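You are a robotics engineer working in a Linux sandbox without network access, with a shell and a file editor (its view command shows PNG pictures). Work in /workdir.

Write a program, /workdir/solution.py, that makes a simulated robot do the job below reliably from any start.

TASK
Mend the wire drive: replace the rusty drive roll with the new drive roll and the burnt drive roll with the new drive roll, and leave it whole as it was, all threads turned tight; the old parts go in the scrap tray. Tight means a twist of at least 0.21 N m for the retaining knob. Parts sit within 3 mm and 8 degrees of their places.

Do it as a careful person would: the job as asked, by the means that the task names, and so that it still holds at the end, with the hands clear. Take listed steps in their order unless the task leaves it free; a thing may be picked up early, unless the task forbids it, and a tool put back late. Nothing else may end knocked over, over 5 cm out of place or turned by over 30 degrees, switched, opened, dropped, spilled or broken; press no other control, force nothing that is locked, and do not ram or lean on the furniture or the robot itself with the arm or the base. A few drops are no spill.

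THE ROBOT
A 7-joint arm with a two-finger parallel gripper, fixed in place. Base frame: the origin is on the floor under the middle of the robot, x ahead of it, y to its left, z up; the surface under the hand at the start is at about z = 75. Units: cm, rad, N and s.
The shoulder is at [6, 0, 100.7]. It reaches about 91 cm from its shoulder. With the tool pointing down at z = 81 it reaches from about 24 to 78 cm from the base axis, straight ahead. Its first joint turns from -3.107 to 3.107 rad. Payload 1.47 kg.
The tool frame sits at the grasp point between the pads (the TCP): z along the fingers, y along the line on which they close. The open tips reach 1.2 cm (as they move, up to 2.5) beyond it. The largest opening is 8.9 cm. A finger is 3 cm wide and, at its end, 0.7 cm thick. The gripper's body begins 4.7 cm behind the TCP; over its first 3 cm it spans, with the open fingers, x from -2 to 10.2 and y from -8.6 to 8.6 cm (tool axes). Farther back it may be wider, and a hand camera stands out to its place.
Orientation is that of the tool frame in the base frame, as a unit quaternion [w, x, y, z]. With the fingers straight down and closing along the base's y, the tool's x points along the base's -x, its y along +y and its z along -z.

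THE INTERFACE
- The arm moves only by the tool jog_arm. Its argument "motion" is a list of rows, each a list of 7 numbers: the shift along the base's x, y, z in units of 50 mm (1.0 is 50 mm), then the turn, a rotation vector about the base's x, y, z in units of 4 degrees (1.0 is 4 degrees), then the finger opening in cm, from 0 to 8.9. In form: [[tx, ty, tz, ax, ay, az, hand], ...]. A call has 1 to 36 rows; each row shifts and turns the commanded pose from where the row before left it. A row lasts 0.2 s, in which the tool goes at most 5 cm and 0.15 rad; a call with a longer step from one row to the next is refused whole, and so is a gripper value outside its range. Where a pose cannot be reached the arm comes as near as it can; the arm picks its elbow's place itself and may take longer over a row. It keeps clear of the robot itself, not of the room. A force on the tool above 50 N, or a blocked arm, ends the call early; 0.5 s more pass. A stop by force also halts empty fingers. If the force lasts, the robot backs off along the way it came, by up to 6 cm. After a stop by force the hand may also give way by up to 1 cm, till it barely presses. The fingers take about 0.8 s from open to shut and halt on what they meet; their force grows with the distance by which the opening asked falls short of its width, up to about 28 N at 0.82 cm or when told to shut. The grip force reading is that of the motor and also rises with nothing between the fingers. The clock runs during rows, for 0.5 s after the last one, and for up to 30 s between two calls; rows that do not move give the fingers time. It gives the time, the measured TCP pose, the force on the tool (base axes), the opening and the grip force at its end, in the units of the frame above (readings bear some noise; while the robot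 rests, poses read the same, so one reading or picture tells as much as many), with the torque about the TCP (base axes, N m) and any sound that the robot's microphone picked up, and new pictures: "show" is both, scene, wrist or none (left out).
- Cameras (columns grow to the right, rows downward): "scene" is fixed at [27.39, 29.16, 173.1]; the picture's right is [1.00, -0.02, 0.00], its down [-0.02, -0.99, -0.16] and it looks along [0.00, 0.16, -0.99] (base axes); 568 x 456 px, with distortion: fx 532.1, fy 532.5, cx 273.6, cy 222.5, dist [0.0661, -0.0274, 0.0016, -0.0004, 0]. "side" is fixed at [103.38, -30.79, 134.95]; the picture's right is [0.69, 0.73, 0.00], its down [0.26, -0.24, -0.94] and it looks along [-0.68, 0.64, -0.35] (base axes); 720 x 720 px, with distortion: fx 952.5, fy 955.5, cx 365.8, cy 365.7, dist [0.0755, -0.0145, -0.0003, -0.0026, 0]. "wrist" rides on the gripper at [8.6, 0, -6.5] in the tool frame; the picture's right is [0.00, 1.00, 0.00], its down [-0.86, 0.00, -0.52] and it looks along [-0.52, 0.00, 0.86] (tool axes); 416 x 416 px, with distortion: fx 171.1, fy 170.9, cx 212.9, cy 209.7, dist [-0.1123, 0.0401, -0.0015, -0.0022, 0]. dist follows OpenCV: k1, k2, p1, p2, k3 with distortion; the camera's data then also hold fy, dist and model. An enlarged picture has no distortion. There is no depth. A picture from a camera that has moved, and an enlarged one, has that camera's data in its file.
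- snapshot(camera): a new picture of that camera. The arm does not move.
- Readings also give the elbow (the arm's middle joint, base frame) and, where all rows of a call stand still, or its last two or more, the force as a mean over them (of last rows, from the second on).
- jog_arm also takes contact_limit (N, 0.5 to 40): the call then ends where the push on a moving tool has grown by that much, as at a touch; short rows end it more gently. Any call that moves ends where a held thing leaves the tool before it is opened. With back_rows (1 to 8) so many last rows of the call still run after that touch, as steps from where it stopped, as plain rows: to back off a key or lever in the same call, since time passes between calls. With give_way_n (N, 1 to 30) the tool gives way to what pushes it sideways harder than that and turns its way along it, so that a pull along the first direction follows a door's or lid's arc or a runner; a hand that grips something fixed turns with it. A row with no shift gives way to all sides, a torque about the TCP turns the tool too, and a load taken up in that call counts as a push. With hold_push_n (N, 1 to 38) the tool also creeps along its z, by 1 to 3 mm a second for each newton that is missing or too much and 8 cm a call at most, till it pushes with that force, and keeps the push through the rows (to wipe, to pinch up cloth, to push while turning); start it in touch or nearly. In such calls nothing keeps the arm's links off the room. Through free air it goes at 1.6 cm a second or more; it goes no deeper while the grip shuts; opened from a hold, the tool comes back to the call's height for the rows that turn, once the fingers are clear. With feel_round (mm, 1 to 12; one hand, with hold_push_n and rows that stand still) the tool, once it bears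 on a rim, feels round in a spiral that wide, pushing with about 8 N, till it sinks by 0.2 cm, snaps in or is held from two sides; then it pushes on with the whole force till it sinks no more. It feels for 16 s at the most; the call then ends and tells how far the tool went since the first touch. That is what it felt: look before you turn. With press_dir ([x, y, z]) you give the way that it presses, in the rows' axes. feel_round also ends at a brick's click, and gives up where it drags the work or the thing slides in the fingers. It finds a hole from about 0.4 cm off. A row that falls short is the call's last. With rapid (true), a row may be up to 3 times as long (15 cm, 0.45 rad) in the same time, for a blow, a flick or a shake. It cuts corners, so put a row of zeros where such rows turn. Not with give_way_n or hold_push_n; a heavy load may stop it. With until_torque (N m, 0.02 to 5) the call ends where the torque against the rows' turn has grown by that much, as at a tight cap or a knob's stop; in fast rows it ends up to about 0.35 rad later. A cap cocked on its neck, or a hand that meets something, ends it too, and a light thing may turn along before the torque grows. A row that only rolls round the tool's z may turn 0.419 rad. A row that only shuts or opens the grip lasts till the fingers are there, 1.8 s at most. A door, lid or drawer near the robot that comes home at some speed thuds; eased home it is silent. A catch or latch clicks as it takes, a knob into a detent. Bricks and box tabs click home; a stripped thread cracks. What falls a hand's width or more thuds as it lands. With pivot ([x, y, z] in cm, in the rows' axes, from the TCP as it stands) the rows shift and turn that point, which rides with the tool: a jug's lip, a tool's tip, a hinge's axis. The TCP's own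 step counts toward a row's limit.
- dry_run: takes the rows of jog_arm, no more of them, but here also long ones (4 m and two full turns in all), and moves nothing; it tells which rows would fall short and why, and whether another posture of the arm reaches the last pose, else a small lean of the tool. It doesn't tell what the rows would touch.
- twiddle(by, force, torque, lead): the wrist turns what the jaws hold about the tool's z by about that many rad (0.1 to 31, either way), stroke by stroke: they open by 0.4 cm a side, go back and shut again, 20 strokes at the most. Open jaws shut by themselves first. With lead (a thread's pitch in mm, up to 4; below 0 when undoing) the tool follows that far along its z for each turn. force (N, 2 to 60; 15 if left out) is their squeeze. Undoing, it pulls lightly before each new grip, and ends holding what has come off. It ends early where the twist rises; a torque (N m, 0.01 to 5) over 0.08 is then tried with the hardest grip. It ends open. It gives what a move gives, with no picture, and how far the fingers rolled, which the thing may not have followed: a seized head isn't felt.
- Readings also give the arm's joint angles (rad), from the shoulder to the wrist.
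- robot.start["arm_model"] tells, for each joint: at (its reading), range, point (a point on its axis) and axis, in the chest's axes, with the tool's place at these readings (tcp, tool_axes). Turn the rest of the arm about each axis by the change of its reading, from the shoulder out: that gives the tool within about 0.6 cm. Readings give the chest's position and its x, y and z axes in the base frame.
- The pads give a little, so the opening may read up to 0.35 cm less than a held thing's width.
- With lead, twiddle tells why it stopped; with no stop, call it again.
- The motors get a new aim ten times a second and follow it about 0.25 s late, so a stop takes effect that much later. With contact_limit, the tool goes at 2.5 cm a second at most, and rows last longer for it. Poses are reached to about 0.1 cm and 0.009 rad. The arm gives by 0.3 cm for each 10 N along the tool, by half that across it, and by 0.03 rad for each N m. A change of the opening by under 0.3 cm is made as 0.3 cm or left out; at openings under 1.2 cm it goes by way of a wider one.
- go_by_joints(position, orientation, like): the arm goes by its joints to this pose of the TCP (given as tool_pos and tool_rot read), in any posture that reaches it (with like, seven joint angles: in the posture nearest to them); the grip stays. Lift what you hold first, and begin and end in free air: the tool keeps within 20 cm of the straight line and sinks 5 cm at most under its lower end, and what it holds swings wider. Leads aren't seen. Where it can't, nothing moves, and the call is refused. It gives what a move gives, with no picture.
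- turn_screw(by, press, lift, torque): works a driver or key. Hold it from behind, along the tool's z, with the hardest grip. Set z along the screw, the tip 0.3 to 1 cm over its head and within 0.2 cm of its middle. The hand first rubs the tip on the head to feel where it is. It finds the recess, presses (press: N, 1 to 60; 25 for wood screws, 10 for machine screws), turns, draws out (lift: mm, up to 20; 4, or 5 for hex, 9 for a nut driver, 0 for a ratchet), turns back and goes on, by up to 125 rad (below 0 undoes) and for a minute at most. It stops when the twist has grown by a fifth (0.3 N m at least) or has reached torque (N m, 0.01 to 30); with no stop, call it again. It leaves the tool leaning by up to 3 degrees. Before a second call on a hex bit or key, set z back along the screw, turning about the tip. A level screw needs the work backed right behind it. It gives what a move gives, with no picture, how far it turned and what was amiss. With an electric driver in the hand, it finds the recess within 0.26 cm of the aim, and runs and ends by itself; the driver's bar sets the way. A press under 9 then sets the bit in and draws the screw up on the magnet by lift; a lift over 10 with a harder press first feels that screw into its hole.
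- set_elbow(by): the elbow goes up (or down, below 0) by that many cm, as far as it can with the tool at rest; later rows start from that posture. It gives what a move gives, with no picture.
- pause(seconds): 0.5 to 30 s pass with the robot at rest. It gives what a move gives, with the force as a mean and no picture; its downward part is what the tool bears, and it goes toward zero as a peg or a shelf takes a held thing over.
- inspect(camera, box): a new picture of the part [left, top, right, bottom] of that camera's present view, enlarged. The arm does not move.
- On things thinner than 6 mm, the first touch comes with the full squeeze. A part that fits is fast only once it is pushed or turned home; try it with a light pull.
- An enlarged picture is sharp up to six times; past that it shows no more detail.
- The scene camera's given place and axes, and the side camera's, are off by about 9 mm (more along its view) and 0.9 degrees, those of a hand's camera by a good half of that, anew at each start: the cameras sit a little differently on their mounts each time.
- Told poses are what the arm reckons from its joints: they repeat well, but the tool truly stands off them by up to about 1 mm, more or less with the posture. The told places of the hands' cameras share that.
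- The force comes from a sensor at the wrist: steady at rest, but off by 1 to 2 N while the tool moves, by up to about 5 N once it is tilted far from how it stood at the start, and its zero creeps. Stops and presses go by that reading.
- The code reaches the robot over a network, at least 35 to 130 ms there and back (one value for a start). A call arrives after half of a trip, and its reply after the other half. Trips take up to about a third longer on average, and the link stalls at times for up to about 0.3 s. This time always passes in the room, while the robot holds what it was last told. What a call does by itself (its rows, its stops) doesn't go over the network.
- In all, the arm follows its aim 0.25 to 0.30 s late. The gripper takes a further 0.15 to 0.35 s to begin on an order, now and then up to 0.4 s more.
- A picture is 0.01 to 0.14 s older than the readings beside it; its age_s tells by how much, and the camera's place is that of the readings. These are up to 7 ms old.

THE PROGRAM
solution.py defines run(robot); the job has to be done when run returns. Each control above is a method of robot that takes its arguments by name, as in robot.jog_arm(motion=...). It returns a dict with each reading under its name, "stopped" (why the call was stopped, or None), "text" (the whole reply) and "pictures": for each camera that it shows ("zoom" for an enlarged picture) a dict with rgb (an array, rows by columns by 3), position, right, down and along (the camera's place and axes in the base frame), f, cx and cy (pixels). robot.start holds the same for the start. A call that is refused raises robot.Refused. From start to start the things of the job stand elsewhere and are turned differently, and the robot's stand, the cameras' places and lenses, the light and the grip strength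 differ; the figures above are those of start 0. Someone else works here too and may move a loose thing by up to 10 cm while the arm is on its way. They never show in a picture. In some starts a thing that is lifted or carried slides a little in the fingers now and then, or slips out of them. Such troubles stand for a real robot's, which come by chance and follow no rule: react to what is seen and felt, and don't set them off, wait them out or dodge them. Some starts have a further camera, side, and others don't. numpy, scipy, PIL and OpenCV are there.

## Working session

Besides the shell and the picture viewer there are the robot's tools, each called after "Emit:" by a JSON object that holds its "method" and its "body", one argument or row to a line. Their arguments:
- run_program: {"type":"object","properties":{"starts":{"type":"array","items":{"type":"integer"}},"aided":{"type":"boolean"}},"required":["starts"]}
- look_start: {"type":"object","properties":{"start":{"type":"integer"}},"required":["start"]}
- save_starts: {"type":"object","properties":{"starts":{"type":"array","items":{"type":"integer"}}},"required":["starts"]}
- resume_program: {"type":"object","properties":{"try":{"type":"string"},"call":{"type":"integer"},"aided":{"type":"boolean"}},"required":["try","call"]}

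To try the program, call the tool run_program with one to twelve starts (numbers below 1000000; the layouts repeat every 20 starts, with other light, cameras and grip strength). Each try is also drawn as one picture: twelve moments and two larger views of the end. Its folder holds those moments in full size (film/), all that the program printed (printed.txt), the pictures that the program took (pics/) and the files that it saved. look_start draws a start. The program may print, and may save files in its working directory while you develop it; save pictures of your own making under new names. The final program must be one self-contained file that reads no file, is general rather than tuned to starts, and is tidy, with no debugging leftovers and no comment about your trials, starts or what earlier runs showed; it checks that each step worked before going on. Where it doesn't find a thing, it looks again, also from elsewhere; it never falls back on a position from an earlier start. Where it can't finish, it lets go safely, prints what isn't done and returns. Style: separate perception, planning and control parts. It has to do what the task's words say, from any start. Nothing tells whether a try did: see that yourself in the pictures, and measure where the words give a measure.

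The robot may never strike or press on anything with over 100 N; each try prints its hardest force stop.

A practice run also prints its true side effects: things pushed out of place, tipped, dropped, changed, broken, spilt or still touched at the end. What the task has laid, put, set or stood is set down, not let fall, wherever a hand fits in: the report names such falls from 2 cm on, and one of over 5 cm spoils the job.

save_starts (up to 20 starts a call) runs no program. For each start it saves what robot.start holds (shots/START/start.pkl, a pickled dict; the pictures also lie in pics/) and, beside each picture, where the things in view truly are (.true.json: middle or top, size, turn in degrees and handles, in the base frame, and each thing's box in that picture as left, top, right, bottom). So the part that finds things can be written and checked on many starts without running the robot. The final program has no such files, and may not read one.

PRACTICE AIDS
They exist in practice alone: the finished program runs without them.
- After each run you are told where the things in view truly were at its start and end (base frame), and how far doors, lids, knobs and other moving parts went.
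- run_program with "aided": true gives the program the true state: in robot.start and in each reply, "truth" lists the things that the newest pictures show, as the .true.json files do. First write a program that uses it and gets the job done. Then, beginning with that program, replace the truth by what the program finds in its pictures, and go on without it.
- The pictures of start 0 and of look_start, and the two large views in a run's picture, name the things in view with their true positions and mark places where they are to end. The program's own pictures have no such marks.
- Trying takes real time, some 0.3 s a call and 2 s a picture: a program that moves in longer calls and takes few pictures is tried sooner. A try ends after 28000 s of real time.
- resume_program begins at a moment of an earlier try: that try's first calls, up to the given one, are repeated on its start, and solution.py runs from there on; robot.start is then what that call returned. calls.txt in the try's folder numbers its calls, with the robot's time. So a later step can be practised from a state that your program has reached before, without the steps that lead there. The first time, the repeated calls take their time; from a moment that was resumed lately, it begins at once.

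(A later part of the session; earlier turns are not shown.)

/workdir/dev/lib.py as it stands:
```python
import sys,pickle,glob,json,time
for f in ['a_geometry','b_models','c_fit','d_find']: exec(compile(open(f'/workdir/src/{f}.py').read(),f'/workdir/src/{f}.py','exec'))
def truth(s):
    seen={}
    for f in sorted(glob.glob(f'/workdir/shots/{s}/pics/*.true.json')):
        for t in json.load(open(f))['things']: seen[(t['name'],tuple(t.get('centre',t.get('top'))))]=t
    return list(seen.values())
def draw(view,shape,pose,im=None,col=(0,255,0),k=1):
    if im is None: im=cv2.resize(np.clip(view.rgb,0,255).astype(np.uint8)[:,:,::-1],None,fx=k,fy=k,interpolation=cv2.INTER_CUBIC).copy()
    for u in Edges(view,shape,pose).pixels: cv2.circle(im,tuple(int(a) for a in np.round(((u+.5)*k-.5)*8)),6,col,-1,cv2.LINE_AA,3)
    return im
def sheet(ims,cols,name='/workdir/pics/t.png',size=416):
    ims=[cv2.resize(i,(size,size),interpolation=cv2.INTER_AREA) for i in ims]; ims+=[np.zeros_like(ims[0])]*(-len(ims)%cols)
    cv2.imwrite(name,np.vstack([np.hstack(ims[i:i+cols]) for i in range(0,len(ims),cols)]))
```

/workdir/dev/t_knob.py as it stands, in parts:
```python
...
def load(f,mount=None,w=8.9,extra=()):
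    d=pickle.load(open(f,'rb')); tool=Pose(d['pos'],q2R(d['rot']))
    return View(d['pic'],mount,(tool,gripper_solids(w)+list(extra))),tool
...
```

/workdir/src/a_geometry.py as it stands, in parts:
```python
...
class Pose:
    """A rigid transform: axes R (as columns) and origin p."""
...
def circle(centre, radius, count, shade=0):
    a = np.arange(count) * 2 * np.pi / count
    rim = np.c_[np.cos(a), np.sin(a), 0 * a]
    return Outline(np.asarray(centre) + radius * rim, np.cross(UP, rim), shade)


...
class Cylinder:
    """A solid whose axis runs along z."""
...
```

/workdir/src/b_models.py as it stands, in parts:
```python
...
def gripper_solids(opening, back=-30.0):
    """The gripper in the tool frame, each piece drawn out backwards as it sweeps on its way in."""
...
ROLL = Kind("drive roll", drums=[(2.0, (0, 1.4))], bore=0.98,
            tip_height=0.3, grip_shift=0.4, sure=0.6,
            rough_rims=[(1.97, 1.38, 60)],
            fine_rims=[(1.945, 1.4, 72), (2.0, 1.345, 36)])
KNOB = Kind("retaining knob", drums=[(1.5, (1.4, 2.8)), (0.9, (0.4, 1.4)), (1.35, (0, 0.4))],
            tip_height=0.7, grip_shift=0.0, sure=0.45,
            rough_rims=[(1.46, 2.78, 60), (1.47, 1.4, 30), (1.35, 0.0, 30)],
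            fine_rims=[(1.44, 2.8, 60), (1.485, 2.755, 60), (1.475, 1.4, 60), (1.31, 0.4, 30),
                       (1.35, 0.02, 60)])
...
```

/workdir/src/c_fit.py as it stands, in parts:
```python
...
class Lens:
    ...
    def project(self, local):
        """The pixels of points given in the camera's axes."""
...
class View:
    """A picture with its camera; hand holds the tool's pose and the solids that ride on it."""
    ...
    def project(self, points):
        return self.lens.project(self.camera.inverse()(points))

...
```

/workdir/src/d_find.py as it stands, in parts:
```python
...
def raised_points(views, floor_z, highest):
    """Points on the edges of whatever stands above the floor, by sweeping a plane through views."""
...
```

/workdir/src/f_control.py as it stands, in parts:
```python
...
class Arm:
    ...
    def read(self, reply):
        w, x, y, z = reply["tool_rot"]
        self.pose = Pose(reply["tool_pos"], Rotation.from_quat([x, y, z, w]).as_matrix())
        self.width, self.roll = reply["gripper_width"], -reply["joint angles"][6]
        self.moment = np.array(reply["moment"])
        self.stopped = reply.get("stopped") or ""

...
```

View /workdir/runs/013_start0/film.png

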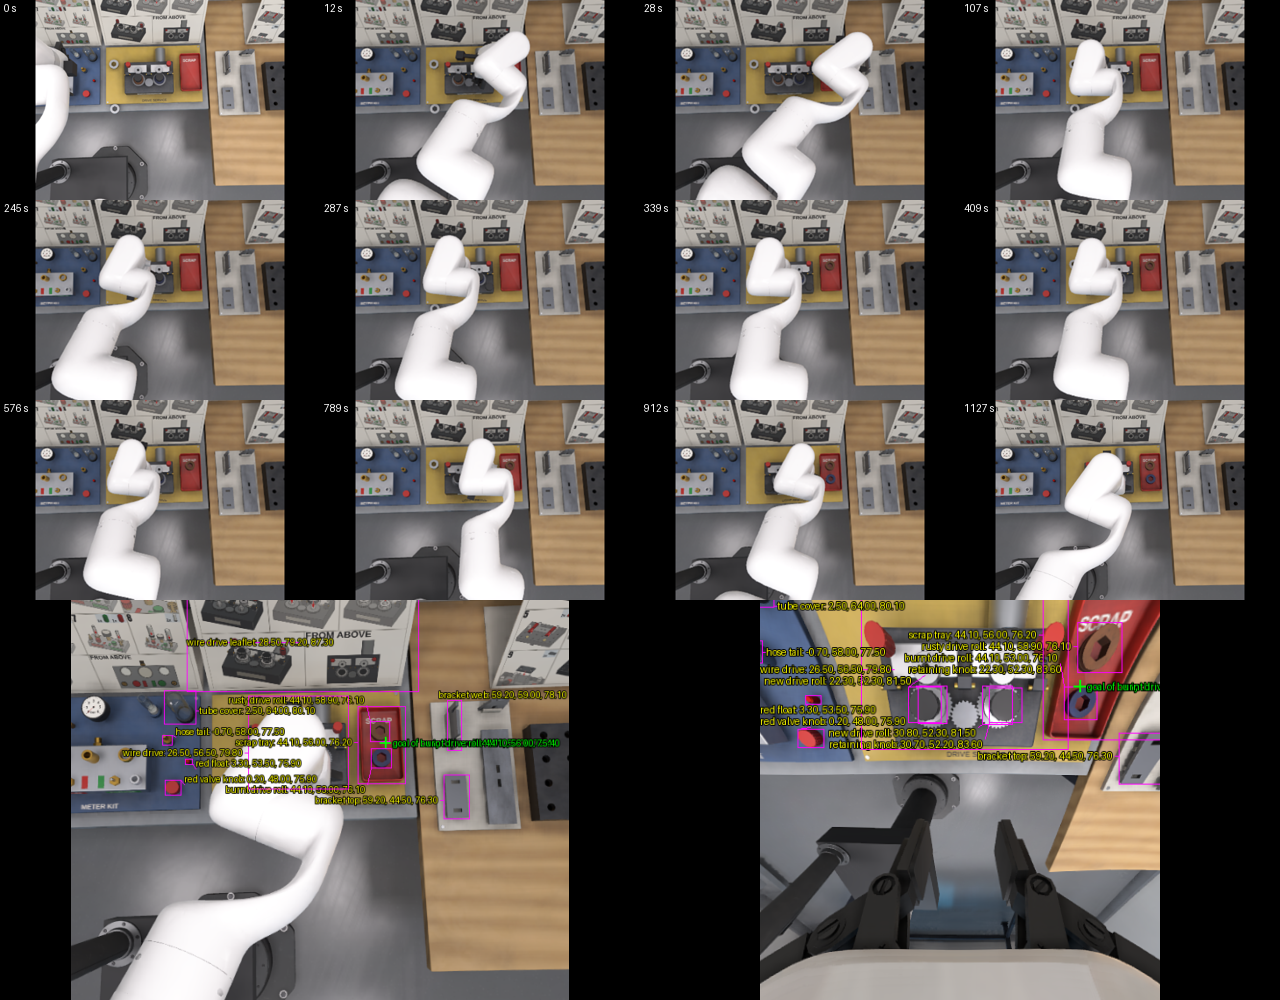

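```bash
cd /workdir && awk '($1>338 && $1<376)||($1>399 && $1<590)||($1>898&&$1<920)||($1>1100)' runs/013_start0/log.txt | grep "arm" | cut -c1-200
```

```text
 338.4    arm [22.37 51.86 89.22 y85.7 t0.2] w 3.97 F [0.3, -0.6, -0.9] Mz 0.0 j7 0.002 
 339.2    arm [22.32 51.88 88.25 y85.7 t0.1] w 3.97 F [0.3, -0.2, -0.7] Mz 0.0 j7 0.012 
 340.4    arm [22.36 51.84 86.83 y85.7 t0.4] w 3.97 F [0.1, -0.1, -0.7] Mz 0.01 j7 0.026 
 341.6    arm [22.30 51.89 86.74 y86.2 t0.4] w 3.97 F [0.2, 0.0, -0.9] Mz 0.01 j7 0.01 
 342.4    arm [22.45 51.87 86.81 y86.2 t0.2] w 3.97 F [0.2, 0.0, -0.9] Mz 0.0 j7 0.016 
 343.2    arm [22.32 51.88 86.75 y86.2 t0.2] w 3.97 F [0.0, -0.2, -1.0] Mz 0.0 j7 0.017 
 343.9    arm [22.33 51.88 86.73 y85.7 t0.5] w 3.97 F [0.3, 0.1, -1.0] Mz 0.01 j7 0.017 
 349.4    arm [22.34 51.89 84.64 y85.7 t0.4] w 3.97 F [0.2, 0.1, -0.9] Mz 0.0 j7 0.037 stopped in row 24: the force on the tool changed by as much as was asked; the commanded pose now lies on the r
 367.2    arm [22.31 51.83 83.49 y86.4 t1.4] w 3.97 F [8.5, -5.4, 7.2] Mz 0.05 j7 0.042 
 369.0    arm [22.31 51.83 83.49 y87.1 t1.5] w 3.97 F [8.1, -6.0, 9.2] Mz -0.01 j7 0.03 
 371.2    arm [22.32 51.83 83.49 y87.1 t1.4] w 4.5 F [-0.1, -0.3, -0.1] Mz 0.0 j7 0.028 
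 372.6    arm [21.51 51.90 85.94 y87.6 t1.4] w 4.5 F [0.5, -0.2, -0.1] Mz 0.01 j7 0.003 
 373.6    arm [22.24 51.79 86.49 y87.2 t1.4] w 4.5 F [0.3, -0.1, -0.2] Mz 0.0 j7 -0.003 
 374.5    arm [22.34 51.68 89.26 y87.2 t1.4] w 4.5 F [0.5, -0.1, -0.1] Mz 0.0 j7 -0.033 
 375.3    arm [22.26 51.72 89.35 y87.2 t1.4] w 4.5 F [0.5, 0.1, 0.3] Mz 0.01 j7 -0.033 
 399.4    arm [22.31 52.33 89.22 y88.9 t0.5] w 2.91 F [0.2, -0.3, -0.2] Mz 0.01 j7 -0.065 
 400.1    arm [22.46 52.35 88.86 y88.9 t0.5] w 2.91 F [0.2, -0.1, -0.4] Mz 0.0 j7 -0.072 
 401.5    arm [22.28 52.45 87.37 y88.1 t1.3] w 2.91 F [-0.1, -0.2, -0.2] Mz 0.0 j7 -0.021 
 402.7    arm [22.42 52.27 87.42 y90.2 t0.8] w 2.91 F [0.4, -0.1, -0.8] Mz 0.0 j7 -0.087 
 403.5    arm [22.48 52.33 87.33 y90.2 t0.6] w 2.91 F [0.3, 0.0, -0.5] Mz 0.0 j7 -0.086 
 404.3    arm [22.36 52.33 87.35 y90.2 t0.7] w 2.91 F [0.4, -0.1, -0.5] Mz 0.01 j7 -0.086 
 405.1    arm [22.53 52.33 87.44 y90.2 t0.6] w 2.91 F [0.1, 0.0, -0.6] Mz 0.01 j7 -0.087 
 409.1    arm [22.40 52.36 86.38 y90.3 t0.8] w 2.91 F [-0.4, -0.1, 0.0] Mz 0.0 j7 -0.08 stopped in row 18: the force on the tool changed by as much as was asked; the commanded pose now lies on the r
 476.7    arm [22.37 52.37 85.95 y-80.5 t0.6] w 4.4 F [0.0, -0.4, -0.3] Mz 0.01 j7 2.697 
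 541.4    arm [22.40 52.26 85.83 y-81.2 t0.4] w 4.4 F [0.3, -0.2, 0.2] Mz 0.0 j7 2.709 
 575.7    arm [22.41 52.33 85.76 y73.0 t0.5] w 4.4 F [-0.2, -0.3, 0.0] Mz 0.01 j7 0.164 the twist at the wrist rose to the torque asked for
 577.0    arm [22.40 52.34 85.77 y73.2 t0.5] w 2.94 F [-0.5, 0.0, 0.1] Mz -0.02 j7 0.162 
 578.2    arm [22.40 52.34 85.77 y72.9 t0.5] w 2.94 F [0.1, -0.6, 0.6] Mz 0.18 j7 0.166 
 579.4    arm [22.40 52.34 85.76 y72.8 t0.5] w 2.94 F [0.3, 0.9, 0.0] Mz 0.12 j7 0.169 
 580.6    arm [22.40 52.33 85.76 y72.2 t0.5] w 2.94 F [0.6, -0.2, 0.1] Mz 0.11 j7 0.18 
 581.8    arm [22.40 52.33 85.76 y71.4 t0.5] w 2.94 F [0.1, -0.6, -0.1] Mz 0.3 j7 0.19 
 583.1    arm [22.41 52.33 85.77 y70.9 t0.5] w 4.4 F [0.0, -0.1, -0.2] Mz 0.01 j7 0.199 
 583.9    arm [22.41 52.33 85.76 y72.9 t0.5] w 4.4 F [0.2, 0.1, 0.1] Mz 0.01 j7 0.166 
 585.3    arm [22.42 52.32 88.78 y73.0 t0.5] w 4.4 F [-0.3, 0.0, -0.6] Mz 0.0 j7 0.145 
 586.1    arm [22.44 52.33 89.33 y72.9 t0.5] w 4.4 F [0.0, -0.3, 0.0] Mz 0.01 j7 0.143 
 587.2    arm [26.59 50.26 90.86 y90.0 t0.2] w 4.4 F [-0.3, -0.3, -0.4] Mz 0.01 j7 -0.243 
 588.0    arm [26.61 50.27 90.85 y89.9 t0.2] w 4.4 F [0.0, 0.1, -0.3] Mz 0.01 j7 -0.241 
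 589.4    arm [26.58 50.28 90.83 y89.8 t0.5] w 4.4 F [0.0, 0.2, -0.3] Mz 0.0 j7 -0.236 
 898.6    arm [30.84 52.04 89.30 y82.5 t0.4] w 4.0 F [0.2, 0.3, -1.5] Mz 0.01 j7 -0.182 
 899.3    arm [30.74 52.02 88.21 y82.6 t0.4] w 4.0 F [0.3, -0.1, -1.1] Mz 0.01 j7 -0.176 
 900.5    arm [30.82 52.10 86.65 y82.6 t0.4] w 4.0 F [0.7, 0.2, -0.9] Mz 0.01 j7 -0.171 
 901.6    arm [30.78 52.00 86.67 y82.5 t0.2] w 4.0 F [0.2, -0.5, -1.1] Mz 0.01 j7 -0.173 
 902.4    arm [30.77 52.04 86.67 y82.6 t0.2] w 4.0 F [0.2, -0.1, -1.3] Mz 0.01 j7 -0.171 
 903.2    arm [30.72 52.15 86.71 y82.5 t0.2] w 4.0 F [0.1, -0.2, -0.4] Mz 0.01 j7 -0.169 
 904.0    arm [30.77 52.14 86.69 y82.5 t0.2] w 4.0 F [0.3, -0.1, -1.4] Mz 0.01 j7 -0.171 
 911.6    arm [30.79 52.08 83.46 y82.5 t0.3] w 4.0 F [0.0, 0.0, 0.2] Mz 0.01 j7 -0.155 stopped in row 35: the force on the tool changed by as much as was asked; the commanded pose now lies on the r
 913.4    arm [30.79 52.08 83.46 y82.6 t0.3] w 4.0 F [-1.9, -4.4, 8.5] Mz 0.01 j7 -0.157 
 915.4    arm [30.78 52.07 83.46 y82.6 t0.3] w 4.5 F [0.1, -0.1, -0.3] Mz 0.01 j7 -0.155 
 916.8    arm [30.74 52.06 85.89 y82.6 t0.3] w 4.5 F [0.2, 0.0, -0.5] Mz 0.01 j7 -0.168 
 917.5    arm [30.83 52.08 86.47 y82.6 t0.3] w 4.5 F [0.2, -0.4, -0.5] Mz 0.01 j7 -0.171 
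 918.5    arm [30.74 52.04 89.29 y82.5 t0.4] w 4.5 F [0.2, -0.2, -0.2] Mz 0.01 j7 -0.182 
 919.3    arm [30.74 52.05 89.28 y82.6 t0.3] w 4.5 F [0.2, 0.0, -0.2] Mz 0.01 j7 -0.182 
1111.6    arm [30.77 52.23 85.80 y-42.2 t0.2] w 4.43 F [0.0, -0.3, -0.2] Mz 0.01 j7 1.906 the twist at the wrist rose to the torque asked for
1113.2    arm [30.77 52.24 85.81 y-42.2 t0.2] w 3.01 F [-0.3, -1.8, 1.6] Mz 0.03 j7 1.904 
1114.4    arm [30.77 52.24 85.80 y-42.5 t0.2] w 3.01 F [1.4, 2.2, -0.2] Mz 0.26 j7 1.908 
1115.8    arm [30.77 52.24 85.80 y-42.9 t0.2] w 4.43 F [0.1, -0.1, -0.5] Mz 0.02 j7 1.916 
1116.6    arm [30.78 52.24 85.80 y-42.1 t0.2] w 4.43 F [0.0, -0.3, -0.2] Mz 0.01 j7 1.902 
1118.0    arm [30.78 52.23 88.80 y-42.1 t0.2] w 4.43 F [-0.1, -0.4, -0.3] Mz 0.01 j7 1.901 
1118.7    arm [30.77 52.24 89.35 y-42.1 t0.2] w 4.43 F [0.0, -0.6, -0.4] Mz 0.01 j7 1.899 
1122.9    arm [26.61 50.27 90.74 y90.5 t0.1] w 4.43 F [0.0, -0.4, -0.2] Mz 0.02 j7 -0.269 
1123.7    arm [26.60 50.28 90.85 y89.6 t0.1] w 4.43 F [0.0, -0.1, 0.0] Mz 0.01 j7 -0.257 
1124.5    arm [26.60 50.27 90.84 y89.6 t0.1] w 4.43 F [0.1, 0.1, -0.2] Mz 0.01 j7 -0.257 
1126.5    arm [26.70 44.13 97.76 y89.8 t0.1] w 4.43 F [0.1, -0.5, -0.2] Mz 0.02 j7 -0.415 
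1127.5    arm [26.55 44.27 97.85 y89.8 t0.1] w 4.43 F [0.4, -0.3, -0.4] Mz 0.01 j7 -0.41 
```

Emit:
{"method": "run_program", "body": {
  "starts": [1,6,16,14]
}}

```text
start 1: the program ran to its end; ended at 542 s after 309 calls; force stops 0; side effects: none; picture: runs/014_start1/film.png
truly, at the start (base frame, cm): new drive roll middle [3.8, 67.9, 75.7], turned 73.0 degrees; new drive roll middle [6.1, 57.8, 75.6], turned -159.0 degrees; retaining knob middle [22.3, 62.3, 83.6], turned 0.0 degrees; retaining knob middle [30.7, 62.3, 83.6], turned 0.0 degrees; rusty drive roll middle [22.3, 62.3, 81.5], turned 0.0 degrees; burnt drive roll middle [30.7, 62.3, 81.5], turned 0.0 degrees; scrap tray top [44.1, 66.0, 75.4], turned 0.0 degrees; wire drive middle [26.5, 66.5, 79.8], turned 0.0 degrees; red valve knob middle [0.2, 58.0, 75.9], turned 0.0 degrees; red float middle [3.3, 63.5, 75.9], turned 0.0 degrees
truly, at the end (base frame, cm): new drive roll middle [3.8, 67.9, 75.7], turned 73.0 degrees; new drive roll middle [6.1, 57.8, 75.6], turned -159.0 degrees; retaining knob middle [34.6, 58.9, 81.4], turned 20.0 degrees; retaining knob middle [30.7, 62.3, 83.6], turned 0.0 degrees; rusty drive roll middle [43.8, 68.7, 76.1], turned -79.0 degrees; burnt drive roll middle [30.7, 62.3, 81.5], turned 0.0 degrees; scrap tray top [44.1, 66.0, 75.4], turned 0.0 degrees; wire drive middle [26.5, 66.5, 79.8], turned 0.0 degrees; scrap tray middle [44.1, 66.0, 76.2], turned 0.0 degrees; red float middle [3.3, 63.5, 75.9], turned 0.0 degrees; red valve knob middle [0.2, 58.0, 75.9], turned 0.0 degrees; tube cover middle [2.5, 74.2, 80.1], turned 0.0 degrees; hose tail middle [-0.7, 68.0, 77.5], turned 0.0 degrees; wire drive leaflet middle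 [28.8, 89.4, 87.3], turned 1.0 degrees; bracket top middle [59.2, 54.5, 76.3], turned 90.0 degrees; bracket web middle [59.2, 69.0, 78.1], turned 90.0 degrees
the rusty drive roll slipped out of the fingers; trying again
the fingers met something beside the drive roll; trying again
the fingers met something beside the drive roll; trying again
the fingers met something beside the drive roll; trying again
the fingers met something beside the drive roll; trying again
the fingers met something beside the drive roll; trying again
the fingers met something beside the drive roll; giving up
Stopped: the fingers met something beside the drive roll. Not done: replacing the rusty drive roll, replacing the burnt drive roll.
 clock 542.0

start 6: the program ran to its end; ended at 1146 s after 407 calls; force stops 0; side effects: none; picture: runs/014_start6/film.png
truly, at the start (base frame, cm): new drive roll middle [28.1, 29.1, 75.7], turned -46.0 degrees; new drive roll middle [32.0, 35.6, 75.5], turned 38.0 degrees; retaining knob middle [38.6, 21.2, 83.6], turned -45.0 degrees; retaining knob middle [44.5, 15.3, 83.6], turned -45.0 degrees; rusty drive roll middle [38.6, 21.2, 81.5], turned -45.0 degrees; burnt drive roll middle [44.5, 15.3, 81.5], turned -45.0 degrees; scrap tray top [56.6, 8.4, 75.4], turned -45.0 degrees; wire drive middle [44.5, 21.2, 79.8], turned -45.0 degrees; scrap tray middle [56.6, 8.4, 76.2], turned -45.0 degrees; red float middle [26.0, 35.5, 75.9], turned -45.0 degrees
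truly, at the end (base frame, cm): new drive roll middle [38.6, 21.2, 81.5], turned -105.0 degrees; new drive roll middle [44.6, 15.3, 81.5], turned -105.0 degrees; retaining knob middle [38.6, 21.2, 83.6], turned 93.0 degrees; retaining knob middle [44.5, 15.3, 83.6], turned -27.0 degrees; rusty drive roll middle [58.9, 10.5, 76.1], turned -110.0 degrees; burnt drive roll middle [54.6, 6.5, 76.1], turned -100.0 degrees; scrap tray top [56.6, 8.4, 75.4], turned -45.0 degrees; wire drive middle [44.5, 21.2, 79.8], turned -45.0 degrees; scrap tray middle [56.6, 8.4, 76.2], turned -45.0 degrees; red float middle [26.0, 35.5, 75.9], turned -45.0 degrees; red valve knob middle [19.9, 33.8, 75.9], turned -45.0 degrees; tube cover middle [32.9, 43.5, 80.1], turned -45.0 degrees; hose tail middle [26.4, 41.5, 77.5], turned -45.0 degrees; wire drive leaflet middle [62.0, 35.8, 87.3], turned -45.0 degrees; bracket top middle [59.2, -10.4, 76.3], turned 45.0 degrees; bracket web middle [69.4, -0.1, 78.1], turned 45.0 degrees
the new drive roll needs a new grip; trying again
 clock 1145.9

start 16: the program ran to its end; ended at 1172 s after 371 calls; force stops 0; side effects: none; picture: runs/014_start16/film.png
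truly, at the start (base frame, cm): new drive roll middle [12.4, 47.4, 75.6], turned 92.0 degrees; new drive roll middle [37.8, 37.8, 75.4], turned 68.0 degrees; retaining knob middle [27.3, 47.3, 83.6], turned 0.0 degrees; retaining knob middle [35.7, 47.3, 83.6], turned 0.0 degrees; rusty drive roll middle [27.3, 47.3, 81.5], turned 0.0 degrees; burnt drive roll middle [35.7, 47.3, 81.5], turned 0.0 degrees; scrap tray top [49.1, 51.0, 75.4], turned 0.0 degrees; wire drive middle [31.5, 51.5, 79.8], turned 0.0 degrees; scrap tray middle [49.1, 51.0, 76.2], turned 0.0 degrees; bracket top middle [64.2, 39.5, 76.3], turned 90.0 degrees; bracket web middle [64.2, 54.0, 78.1], turned 90.0 degrees; bracket foot middle [73.2, 43.5, 76.3], turned 90.0 degrees
truly, at the end (base frame, cm): new drive roll middle [27.3, 47.3, 81.5], turned 180.0 degrees; new drive roll middle [35.7, 47.3, 81.5], turned 60.0 degrees; retaining knob middle [27.3, 47.3, 83.6], turned -48.0 degrees; retaining knob middle [35.7, 47.3, 83.6], turned -13.0 degrees; rusty drive roll middle [49.1, 54.0, 76.1], turned -59.0 degrees; burnt drive roll middle [49.1, 48.3, 76.1], turned -59.0 degrees; scrap tray top [49.1, 51.0, 75.4], turned 0.0 degrees; wire drive middle [31.5, 51.5, 79.8], turned 0.0 degrees; scrap tray middle [49.1, 51.0, 76.2], turned 0.0 degrees; red float middle [8.3, 48.5, 75.9], turned 0.0 degrees; red valve knob middle [5.2, 43.0, 75.9], turned 0.0 degrees; tube cover middle [7.5, 59.0, 80.1], turned 0.0 degrees; hose tail middle [4.3, 53.0, 77.5], turned 0.0 degrees; wire drive leaflet middle [33.5, 74.2, 87.3], turned 0.0 degrees; bracket top middle [64.2, 39.5, 76.3], turned 90.0 degrees; bracket web middle [64.2, 54.0, 78.1], turned 90.0 degrees
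 clock 1172.3

start 14: the program ran to its end; ended at 1168 s after 365 calls; force stops 0; side effects: none; picture: runs/014_start14/film.png
truly, at the start (base frame, cm): new drive roll middle [17.3, 52.0, 75.7], turned -84.0 degrees; new drive roll middle [14.4, 65.0, 75.7], turned -129.0 degrees; retaining knob middle [27.3, 52.3, 83.6], turned 0.0 degrees; retaining knob middle [35.7, 52.3, 83.6], turned 0.0 degrees; rusty drive roll middle [27.3, 52.3, 81.5], turned 0.0 degrees; burnt drive roll middle [35.7, 52.3, 81.5], turned 0.0 degrees; scrap tray top [49.1, 56.0, 75.4], turned 0.0 degrees; wire drive middle [31.5, 56.5, 79.8], turned 0.0 degrees; red valve knob middle [5.2, 48.0, 75.9], turned 0.0 degrees; red float middle [8.3, 53.5, 75.9], turned 0.0 degrees; tube cover middle [7.5, 64.0, 80.1], turned 0.0 degrees; scrap tray middle [49.1, 56.0, 76.2], turned 0.0 degrees; hose tail middle [4.3, 58.0, 77.5], turned 0.0 degrees
truly, at the end (base frame, cm): new drive roll middle [35.7, 52.3, 81.5], turned -180.0 degrees; new drive roll middle [27.3, 52.3, 81.5], turned 0.0 degrees; retaining knob middle [27.3, 52.3, 83.6], turned -15.0 degrees; retaining knob middle [35.7, 52.3, 83.6], turned -12.0 degrees; rusty drive roll middle [49.0, 58.8, 76.1], turned 70.0 degrees; burnt drive roll middle [48.8, 53.1, 76.1], turned -60.0 degrees; scrap tray top [49.1, 56.0, 75.4], turned 0.0 degrees; wire drive middle [31.5, 56.5, 79.8], turned 0.0 degrees; scrap tray middle [49.1, 56.0, 76.2], turned 0.0 degrees; red float middle [8.3, 53.5, 75.9], turned 0.0 degrees; red valve knob middle [5.2, 48.0, 75.9], turned 0.0 degrees; tube cover middle [7.5, 64.0, 80.1], turned 0.0 degrees; hose tail middle [4.3, 58.0, 77.5], turned 0.0 degrees; wire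 drive leaflet middle [33.5, 79.2, 87.3], turned 0.0 degrees; bracket top middle [64.2, 44.5, 76.3], turned 90.0 degrees; bracket web middle [64.2, 59.0, 78.1], turned 90.0 degrees
 clock 1168.1
```

```bash
cd /workdir && awk '($1>255 && $1<440)||($1+0==0&&NR>20)' runs/014_start1/log.txt | cut -c1-220 | grep -v "fit_part.* 0\.[012]" | head -130
```

```text
 255.1    arm [34.55 58.85 86.10 y109.8 t0.5] w 2.99 F [0.5, 0.2, 0.3] Mz 0.0 j7 -0.646 
 257.2    arm [34.56 58.86 84.39 y109.8 t0.3] w 2.99 F [0.5, 0.2, -0.2] Mz -0.01 j7 -0.641 
 260.2    arm [34.55 58.90 83.55 y109.8 t0.5] w 2.99 F [0.4, 0.3, 0.3] Mz 0.0 j7 -0.639 stopped in row 12: the force on the tool changed by as much as was asked; the commanded pose now lies on the r
 261.7    arm [34.55 58.90 83.55 y109.8 t0.5] w 3.72 F [0.3, 0.3, -0.2] Mz -0.01 j7 -0.639 
 263.1    arm [34.50 58.86 86.54 y109.8 t0.5] w 3.72 F [0.5, 0.2, 0.2] Mz 0.0 j7 -0.646 
 264.2    arm [34.62 58.91 89.23 y109.8 t0.5] w 3.72 F [0.4, 0.1, 0.1] Mz 0.0 j7 -0.656 
 264.2 > scrap_roll rusty drive roll -4.2
 265.1    arm [34.63 58.93 89.33 y109.8 t0.5] w 3.72 F [0.1, 0.2, 0.2] Mz -0.01 j7 -0.656 
 266.6    arm [26.48 60.23 90.73 y90.2 t0.3] w 3.72 F [0.4, 0.1, 0.4] Mz -0.01 j7 -0.201 
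 267.4    arm [26.42 60.25 90.79 y89.8 t0.3] w 3.72 F [0.7, 0.3, 0.1] Mz -0.01 j7 -0.19 
 267.4    fit_drive v15 [26.47 62.33 80.77 y-0.1 t0.1] 0.93 0.1s
 268.7    arm [22.33 62.00 89.19 y90.0 t0.3] w 4.91 F [0.6, 0.1, -0.2] Mz 0.0 j7 -0.12 
 269.7    arm [22.20 61.86 87.02 y90.2 t0.3] w 4.91 F [0.5, 0.4, -0.2] Mz -0.01 j7 -0.115 
 269.7    fit_drive v16 [26.45 62.33 80.80 y-0.1 t0.1] 0.91 0.1s
 271.0    arm [22.21 61.94 85.21 y89.6 t0.2] w 4.91 F [0.5, 0.0, 0.1] Mz 0.0 j7 -0.098 
 271.9    arm [22.22 61.95 85.23 y90.2 t0.2] w 4.91 F [0.6, 0.2, -0.1] Mz 0.0 j7 -0.106 
 275.0    arm [22.26 61.94 83.53 y90.2 t0.2] w 4.91 F [0.7, 0.0, 0.0] Mz 0.0 j7 -0.101 
 277.2    arm [22.27 61.92 83.56 y90.2 t0.3] w 3.93 F [0.6, 0.1, 0.0] Mz -0.01 j7 -0.101 
 282.6    arm [22.26 61.97 86.91 y90.2 t0.2] w 2.89 F [0.5, 0.3, -0.2] Mz -0.01 j7 -0.11 stopped in row 22: the held thing left the tool; the commanded pose is now the measured one
the rusty drive roll slipped out of the fingers; trying again
 284.3    arm [22.26 61.96 86.91 y90.2 t0.2] w 4.97 F [0.4, 0.1, 0.0] Mz -0.01 j7 -0.11 
 285.6    arm [22.28 61.92 89.27 y90.2 t0.2] w 4.97 F [0.5, -0.2, -0.4] Mz -0.01 j7 -0.117 
 286.5    arm [22.18 62.01 89.27 y90.2 t0.2] w 4.97 F [0.3, -0.1, -0.1] Mz -0.01 j7 -0.115 
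 286.5 > scrap_roll rusty drive roll -4.2
 287.4    arm [22.19 62.03 89.38 y90.2 t0.2] w 4.97 F [0.5, -0.2, -0.1] Mz -0.01 j7 -0.115 
 288.5    arm [26.48 60.25 90.75 y90.2 t0.3] w 4.97 F [0.5, 0.4, 0.4] Mz -0.02 j7 -0.197 
 289.4    arm [26.49 60.39 90.84 y89.5 t0.4] w 4.97 F [0.4, 0.0, -0.1] Mz -0.01 j7 -0.19 
 289.4    fit_drive v17 [26.48 62.31 80.79 y-0.0 t0.2] 0.89 0.1s
 290.7    arm [26.49 60.27 90.81 y90.2 t0.2] w 4.97 F [0.5, 0.1, -0.2] Mz -0.01 j7 -0.195 
 290.7    fit_drive v19 [26.46 62.33 80.80 y-0.0 t0.2] 0.93 0.1s
 291.9    arm [22.22 61.95 89.23 y90.0 t0.2] w 4.97 F [0.5, 0.0, -0.2] Mz -0.01 j7 -0.115 
 293.0    arm [22.21 61.87 87.01 y90.1 t0.3] w 4.97 F [0.6, 0.0, 0.1] Mz -0.01 j7 -0.115 
 293.0    fit_drive v20 [26.46 62.31 80.80 y-0.0 t0.2] 0.89 0.1s
 294.3    arm [22.26 61.92 85.13 y89.6 t0.3] w 4.97 F [0.5, 0.2, 0.0] Mz -0.01 j7 -0.096 
 295.2    arm [22.29 61.93 85.18 y90.2 t0.4] w 4.97 F [0.4, 0.0, -0.1] Mz -0.01 j7 -0.112 
 296.1    arm [22.28 61.91 85.13 y90.2 t0.7] w 4.97 F [0.5, 0.0, -0.2] Mz -0.01 j7 -0.106 
 296.9    arm [22.25 61.92 85.13 y89.6 t0.2] w 4.97 F [0.6, 0.2, 0.0] Mz -0.01 j7 -0.096 
 300.0    arm [22.26 61.89 83.45 y89.6 t0.3] w 4.97 F [0.3, 0.3, -0.2] Mz -0.01 j7 -0.093 
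 302.3    arm [22.28 61.86 83.51 y89.6 t0.3] w 3.95 F [0.6, 0.1, 2.2] Mz 0.0 j7 -0.093 
 307.3    arm [22.21 61.85 86.78 y89.6 t0.3] w 3.95 F [0.3, 0.2, -1.1] Mz -0.02 j7 -0.101 
 307.3 > look_at_tray
 308.4    arm [22.24 61.88 89.28 y89.6 t0.1] w 3.95 F [0.3, 0.2, -1.4] Mz -0.01 j7 -0.108 
 310.9    arm [43.96 61.13 91.90 y89.8 t6.5] w 3.95 F [0.3, 0.3, -1.5] Mz -0.01 j7 -0.456 
 311.8    arm [44.07 61.18 92.03 y90.2 t7.3] w 3.95 F [0.6, 0.2, -1.0] Mz 0.0 j7 -0.459 
 311.8    spot_tray v21 [43.95 66.12 75.00 y0.0 t0.0] 0.89 0.2s
 311.8    fit_held v22 [0.45 -0.12 2.74 y89.0 t0.3] 0.81 0.1s
 315.6    arm [43.11 68.16 89.30 y9.7 t18.6] w 3.95 F [0.5, 0.1, -1.2] Mz 0.01 j7 0.941 
 316.5    arm [43.16 68.27 89.28 y10.2 t18.1] w 3.95 F [0.7, 0.1, -1.2] Mz 0.02 j7 0.93 
 318.7    arm [43.23 68.19 85.53 y9.6 t16.9] w 3.93 F [0.2, 0.1, -1.5] Mz -0.01 j7 0.935 
 318.7 > lower rusty drive roll 
 320.6    arm [43.21 68.24 80.97 y10.2 t15.1] w 3.93 F [0.5, 0.3, -1.3] Mz 0.0 j7 0.93 
 322.6    arm [43.19 68.22 79.22 y10.2 t15.1] w 3.93 F [0.5, 0.2, -1.2] Mz 0.01 j7 0.932 
 324.6    arm [43.22 68.26 78.96 y10.2 t15.1] w 3.93 F [0.4, 0.3, 0.6] Mz 0.0 j7 0.932 stopped in row 7: the force on the tool changed by as much as was asked; the commanded pose now lies on the ro
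 326.1    arm [43.22 68.26 78.96 y10.2 t15.1] w 4.68 F [0.2, 0.2, 0.0] Mz 0.0 j7 0.932 
 327.6    arm [42.81 67.48 81.84 y10.2 t15.1] w 4.68 F [0.6, 0.1, -0.3] Mz 0.0 j7 0.935 
 329.6    arm [42.85 67.66 89.19 y10.1 t16.9] w 4.68 F [0.6, 0.2, -0.3] Mz 0.01 j7 0.932 
 329.6 > mount_roll new drive roll -4.2
 329.6 > find new drive roll
 329.6    spot_rounds v22 0.87@(3.2,68.1,76.4) 0.85@(6.0,57.9,76.4) 0.53@(21.5,64.8,76.4) 0.52@(1.8,74.1,76.4) 0.48@(-3.2,80.7,76.4) 0.48@(-2.7,83.7,76.4) 0.46@(-8.4,80.7,76.4) 0.46@(-7.7,59.9,76.4) 0.46@(-6.2,83.3,76.4)
 332.2    arm [42.86 67.65 89.43 y10.1 t16.9] w 4.68 F [0.5, 0.0, -0.1] Mz 0.01 j7 0.932 
 333.2    arm [42.86 67.66 89.27 y10.1 t16.9] w 4.68 F [0.4, 0.0, -0.3] Mz 0.0 j7 0.932 
 337.1    arm [3.53 62.70 89.49 y89.8 t0.2] w 4.68 F [0.5, 0.1, -0.4] Mz -0.01 j7 0.195 
 338.0    arm [3.47 62.69 89.36 y90.3 t0.2] w 4.68 F [0.5, 0.1, -0.2] Mz -0.01 j7 0.188 
 338.9    arm [3.58 62.72 89.35 y89.9 t0.3] w 4.68 F [0.6, -0.1, -0.3] Mz -0.01 j7 0.201 
 338.9    spot_rounds v23 0.85@(3.7,68.0,76.4) 0.47@(3.4,64.0,76.4) 0.1s
 338.9    fit_roll_at v24 [3.76 67.92 75.06 y12.1 t0.7] 1.00 0.0s
 338.9    roll_state v24 new[1.02 1.   0.98] 0.0s
 340.2    arm [3.76 62.96 90.81 y89.8 t0.2] w 4.68 F [0.7, 0.2, -0.2] Mz -0.01 j7 0.187 
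 341.4    arm [7.74 62.87 90.75 y89.8 t0.3] w 4.68 F [0.5, 0.3, -0.1] Mz -0.01 j7 0.12 
 342.3    arm [7.75 62.88 90.78 y89.9 t0.4] w 4.68 F [0.6, 0.5, -0.1] Mz -0.01 j7 0.126 
 343.7    arm [3.79 58.97 90.80 y90.3 t0.4] w 4.68 F [0.8, 0.1, -0.1] Mz -0.01 j7 0.187 
 344.8    arm [3.71 58.85 90.65 y89.8 t0.2] w 4.68 F [0.4, 0.1, -0.9] Mz -0.01 j7 0.188 
 346.2    arm [-0.21 63.04 90.76 y89.8 t0.3] w 4.68 F [0.7, 0.1, -0.2] Mz -0.01 j7 0.258 
 347.1    arm [-0.20 62.90 90.79 y89.8 t0.2] w 4.68 F [0.6, 0.1, -0.3] Mz -0.01 j7 0.257 
 347.1    raised_points v28 2302 1.5s
 347.1 > pick new drive roll 
 347.1    plan_grasp v28 yaw 40 follow 1.0 room 0.21 0.1s
 350.7    arm [3.36 67.49 89.37 y40.0 t0.5] w 4.97 F [0.6, 0.2, -0.5] Mz -0.01 j7 1.004 
 351.5    arm [3.43 67.49 89.23 y40.1 t0.8] w 4.97 F [0.5, 0.2, -0.2] Mz -0.01 j7 1.007 
 352.4    arm [3.41 67.48 89.36 y40.1 t0.6] w 4.97 F [0.5, 0.2, -0.1] Mz -0.01 j7 1.002 
 353.9    arm [3.42 67.67 81.82 y40.1 t0.5] w 4.97 F [0.5, 0.1, -0.2] Mz -0.01 j7 1.014 
 355.3    arm [3.50 67.77 79.95 y40.1 t1.3] w 4.97 F [0.7, -1.7, 5.4] Mz -0.02 j7 1.018 
 356.5    arm [3.49 67.79 79.96 y39.6 t1.0] w 4.97 F [0.6, -3.5, 10.4] Mz -0.02 j7 1.028 
 357.4    arm [3.50 67.85 79.91 y40.0 t1.1] w 4.97 F [1.2, -5.0, 15.9] Mz -0.02 j7 1.018 
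 358.3    arm [3.51 67.81 79.87 y39.9 t1.2] w 4.97 F [1.0, -6.2, 20.8] Mz -0.02 j7 1.021 
 359.1    arm [3.48 67.83 79.89 y39.9 t1.0] w 4.97 F [1.8, -7.6, 24.4] Mz -0.02 j7 1.019 
 360.0    arm [3.50 67.81 79.87 y40.2 t0.9] w 4.97 F [1.4, -8.2, 28.5] Mz -0.02 j7 1.011 
 360.9    arm [3.51 67.80 79.86 y40.1 t0.9] w 4.97 F [1.7, -7.5, 32.2] Mz -0.04 j7 1.016 
 361.8    arm [3.51 67.81 79.87 y39.9 t0.7] w 4.97 F [2.0, -9.8, 36.9] Mz 0.04 j7 1.021 
 362.8    arm [3.49 67.96 79.85 y39.8 t1.9] w 4.97 F [0.5, -0.9, 0.3] Mz -0.01 j7 1.023 stopped in row 2: the force on the tool changed by as much as was asked; the commanded pose now lies on the ro
the fingers met something beside the drive roll; trying again
 364.3    arm [3.50 67.85 82.77 y39.8 t0.9] w 4.97 F [0.4, 0.2, -0.1] Mz -0.01 j7 1.018 
 365.6    arm [3.43 67.74 89.21 y39.8 t1.6] w 4.97 F [-0.1, 0.3, -1.0] Mz -0.01 j7 1.009 
 365.6 > mount_roll new drive roll -4.2
 366.4    arm [3.47 67.87 89.38 y39.9 t1.7] w 4.97 F [0.6, -0.1, -0.5] Mz -0.01 j7 1.007 
 367.4    arm [3.48 67.70 89.28 y39.7 t1.7] w 4.97 F [0.6, 0.4, -0.1] Mz -0.01 j7 1.009 
 370.0    arm [26.35 60.30 90.85 y90.2 t0.1] w 4.97 F [0.2, 0.4, -0.2] Mz -0.01 j7 -0.192 
 370.9    arm [26.59 60.30 90.85 y90.0 t0.3] w 4.97 F [0.5, 0.4, 0.1] Mz -0.01 j7 -0.192 
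 371.8    arm [26.46 60.38 90.72 y90.0 t0.4] w 4.97 F [0.6, 0.1, -0.1] Mz -0.01 j7 -0.194 
 371.8    fit_drive v30 [26.48 62.35 80.79 y-0.1 t0.2] 0.87 0.1s
 371.8 > find new drive roll
 374.9    arm [3.77 62.84 89.50 y89.5 t0.4] w 4.97 F [0.8, 0.1, -0.1] Mz -0.01 j7 0.208 
 375.8    arm [3.74 62.94 89.36 y90.0 t0.3] w 4.97 F [0.8, 0.3, -0.2] Mz -0.01 j7 0.199 
 375.8    spot_rounds v32 0.85@(3.8,67.9,76.4) 0.46@(3.4,63.9,76.4) 0.1s
 375.8    fit_roll_at v33 [3.76 67.93 75.11 y12.4 t0.6] 1.00 0.0s
 375.8    roll_state v33 new[1.01 1.01 0.98] 0.0s
 377.1    arm [3.76 62.85 90.72 y90.0 t0.4] w 4.97 F [0.7, 0.3, -0.4] Mz -0.01 j7 0.19 
 378.2    arm [7.77 62.94 90.84 y90.0 t0.4] w 4.97 F [0.5, -0.1, -0.3] Mz 0.0 j7 0.129 
 379.1    arm [7.71 62.93 90.83 y89.8 t0.4] w 4.97 F [0.6, 0.0, -0.3] Mz -0.02 j7 0.126 
 380.5    arm [3.78 58.96 90.81 y90.0 t0.3] w 4.97 F [0.7, 0.0, -0.4] Mz -0.01 j7 0.197 
 381.4    arm [3.79 58.97 90.80 y90.0 t0.4] w 4.97 F [0.3, 0.3, -0.2] Mz -0.01 j7 0.188 
 382.9    arm [-0.23 62.87 90.74 y90.0 t0.3] w 4.97 F [0.7, -0.1, -0.1] Mz -0.02 j7 0.265 
 383.7    arm [-0.28 62.97 90.84 y90.0 t0.2] w 4.97 F [0.5, 0.1, -0.1] Mz -0.02 j7 0.264 
 383.7    raised_points v37 2383 1.5s
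 383.7 > pick new drive roll 
 383.7    plan_grasp v37 yaw 35 follow 1.0 room 0.19 0.1s
 387.6    arm [3.32 67.55 89.27 y34.7 t0.7] w 4.97 F [0.7, -0.1, -0.4] Mz -0.01 j7 1.096 
 388.6    arm [3.46 67.54 89.44 y35.3 t0.7] w 4.97 F [0.5, 0.2, -0.2] Mz -0.01 j7 1.082 
 389.4    arm [3.42 67.54 89.17 y34.8 t0.7] w 4.97 F [0.5, 0.1, -0.3] Mz -0.01 j7 1.096 
 390.7    arm [3.48 67.64 81.93 y34.8 t0.8] w 4.97 F [0.6, 0.0, -0.5] Mz -0.01 j7 1.105 
 392.2    arm [3.48 67.77 79.81 y35.3 t0.8] w 4.97 F [0.6, -1.4, 3.9] Mz -0.01 j7 1.098 
 393.1    arm [3.48 67.80 79.79 y35.0 t0.9] w 4.97 F [1.2, -2.3, 7.0] Mz 0.0 j7 1.107 
 394.0    arm [3.42 67.87 79.80 y34.9 t0.8] w 4.97 F [1.4, -3.8, 10.4] Mz -0.01 j7 1.108 
 394.9    arm [3.46 67.70 79.71 y35.0 t0.6] w 4.97 F [0.9, -4.5, 12.7] Mz 0.04 j7 1.103 
 396.2    arm [3.44 67.82 79.62 y35.0 t1.5] w 4.97 F [0.8, 0.2, -0.3] Mz -0.01 j7 1.105 stopped in row 4: the force on the tool changed by as much as was asked; the commanded pose now lies on the ro
the fingers met something beside the drive roll; trying again
 397.7    arm [3.43 67.70 82.68 y35.0 t1.1] w 4.97 F [0.5, 0.1, -0.5] Mz -0.01 j7 1.1 
 399.0    arm [3.47 67.72 89.21 y35.0 t1.1] w 4.97 F [0.5, -0.2, 0.0] Mz -0.01 j7 1.087 
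 399.0 > mount_roll new drive roll -4.2
 399.8    arm [3.46 67.73 89.32 y35.0 t1.1] w 4.97 F [0.4, -0.3, 0.0] Mz -0.02 j7 1.087 
```

```bash
cd /workdir && cat >> dev/lib.py <<'E'
for f in ['e_plan','f_control','g_job']: exec(compile(open(f'/workdir/src/{f}.py').read(),f'/workdir/src/{f}.py','exec'))
def loadv(run,n):
    d=pickle.load(open(glob.glob(f'/workdir/runs/{run}*/v{n:03d}.pkl')[0],'rb')); pic=dict(d['pic']); pic['rgb']=cv2.imdecode(pic['rgb'],1)
    solids=gripper_solids(d['w'])
    if d['held'] and d['past']:
        k=ROLL if 'roll' in d['held'][0] else KNOB; solids.append(Cylinder(d['held'][1],k.radius+.3,(-5,d['held'][1][2]+.3)))
    v=View(pic,Pose(*d['mount']),(Pose(*d['tool']),solids)); v.d=d; v.drive=d['drive'] and Pose(*d['drive']); return v
def img(v,k=1): return cv2.resize(np.clip(v.rgb,0,255).astype(np.uint8)[:,:,::-1],None,fx=k,fy=k,interpolation=cv2.INTER_CUBIC).copy()
def dots(v,pts,im,k=1,lo=74,hi=87):
    for p,u in zip(pts,v.project(pts)):
        c=cv2.applyColorMap(np.uint8([[np.clip((p[2]-lo)/(hi-lo),0,1)*255]]),cv2.COLORMAP_JET)[0,0]
        cv2.circle(im,tuple(int(a) for a in (u+.5)*k),1,tuple(int(a) for a in c),-1)
    return im
def topview(pts,c,half=14,px=30,lo=74,hi=87):
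    im=np.zeros((2*half*px,2*half*px,3),np.uint8)+30
    for p in pts[np.argsort(pts[:,2])]:
        col=cv2.applyColorMap(np.uint8([[np.clip((p[2]-lo)/(hi-lo),0,1)*255]]),cv2.COLORMAP_JET)[0,0]
        cv2.circle(im,(int((p[0]-c[0]+half)*px),int((c[1]+half-p[1])*px)),3,tuple(int(a) for a in col),-1)
    cv2.circle(im,(half*px,half*px),2*px,(255,255,255),1)
    return im
E
cat > dev/t_cloud.py <<'E'
exec(open('/workdir/dev/lib.py').read())
for s in (0,1,19,2): print(s,[(t['name'],t['centre'],t['size'],t['yaw']) for t in truth(s) if 'leaflet' in t['name']])
V=[loadv('014_start1/',n) for n in (25,26,27,28)]
pts=raised_points(V,75.06,87.3)
top=topview(pts,(3.76,67.9)); cv2.circle(top,(int((2.5-3.76+14)*30),int((67.9+14-74)*30)),59,(0,255,0),1)
sheet([img(V[0],2),img(V[2],2),dots(V[0],pts,img(V[0],2),2),top],2,size=832)
E
python3 dev/t_cloud.py
```

```text
0 []
1 []
19 []
2 []Traceback (most recent call last):
  File "/workdir/dev/t_cloud.py", line 3, in <module>
    V=[loadv('014_start1/',n) for n in (25,26,27,28)]
       ~~~~~^^^^^^^^^^^^^^^^^
  File "<string>", line 17, in loadv
IndexError: list index out of range
```

View /workdir/pics/t.png

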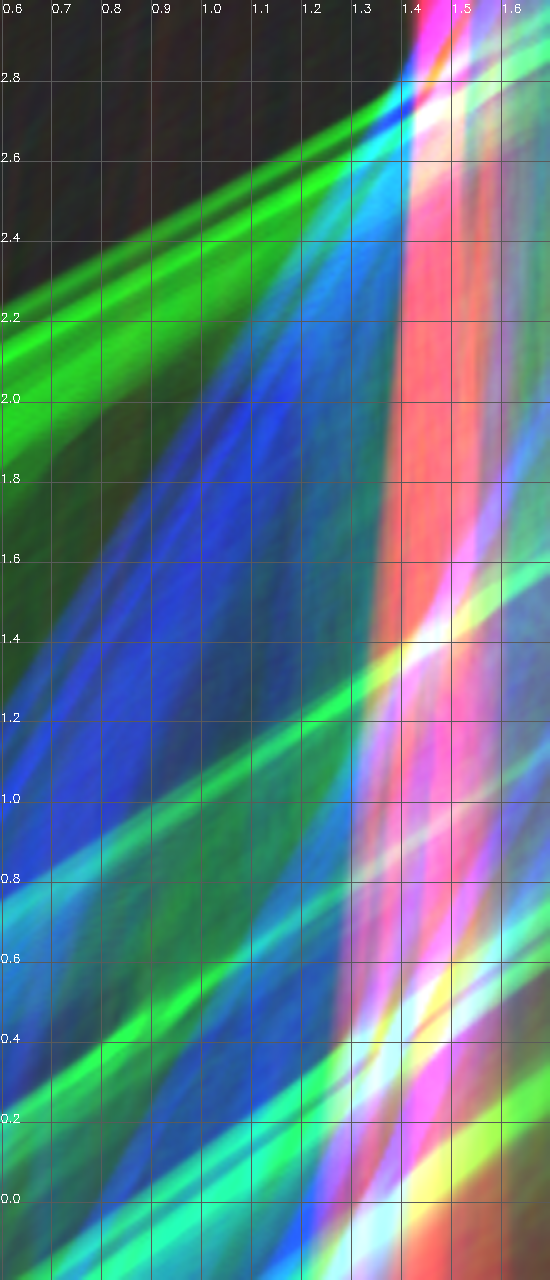

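```bash
cd /workdir && sed -i "s#runs/{run}\*/v#runs/{run}/v#" dev/lib.py && sed -i "s#014_start1/#014_start1#" dev/t_cloud.py && python3 dev/t_cloud.py
```

```text
0 []
1 []
19 []
2 []
```

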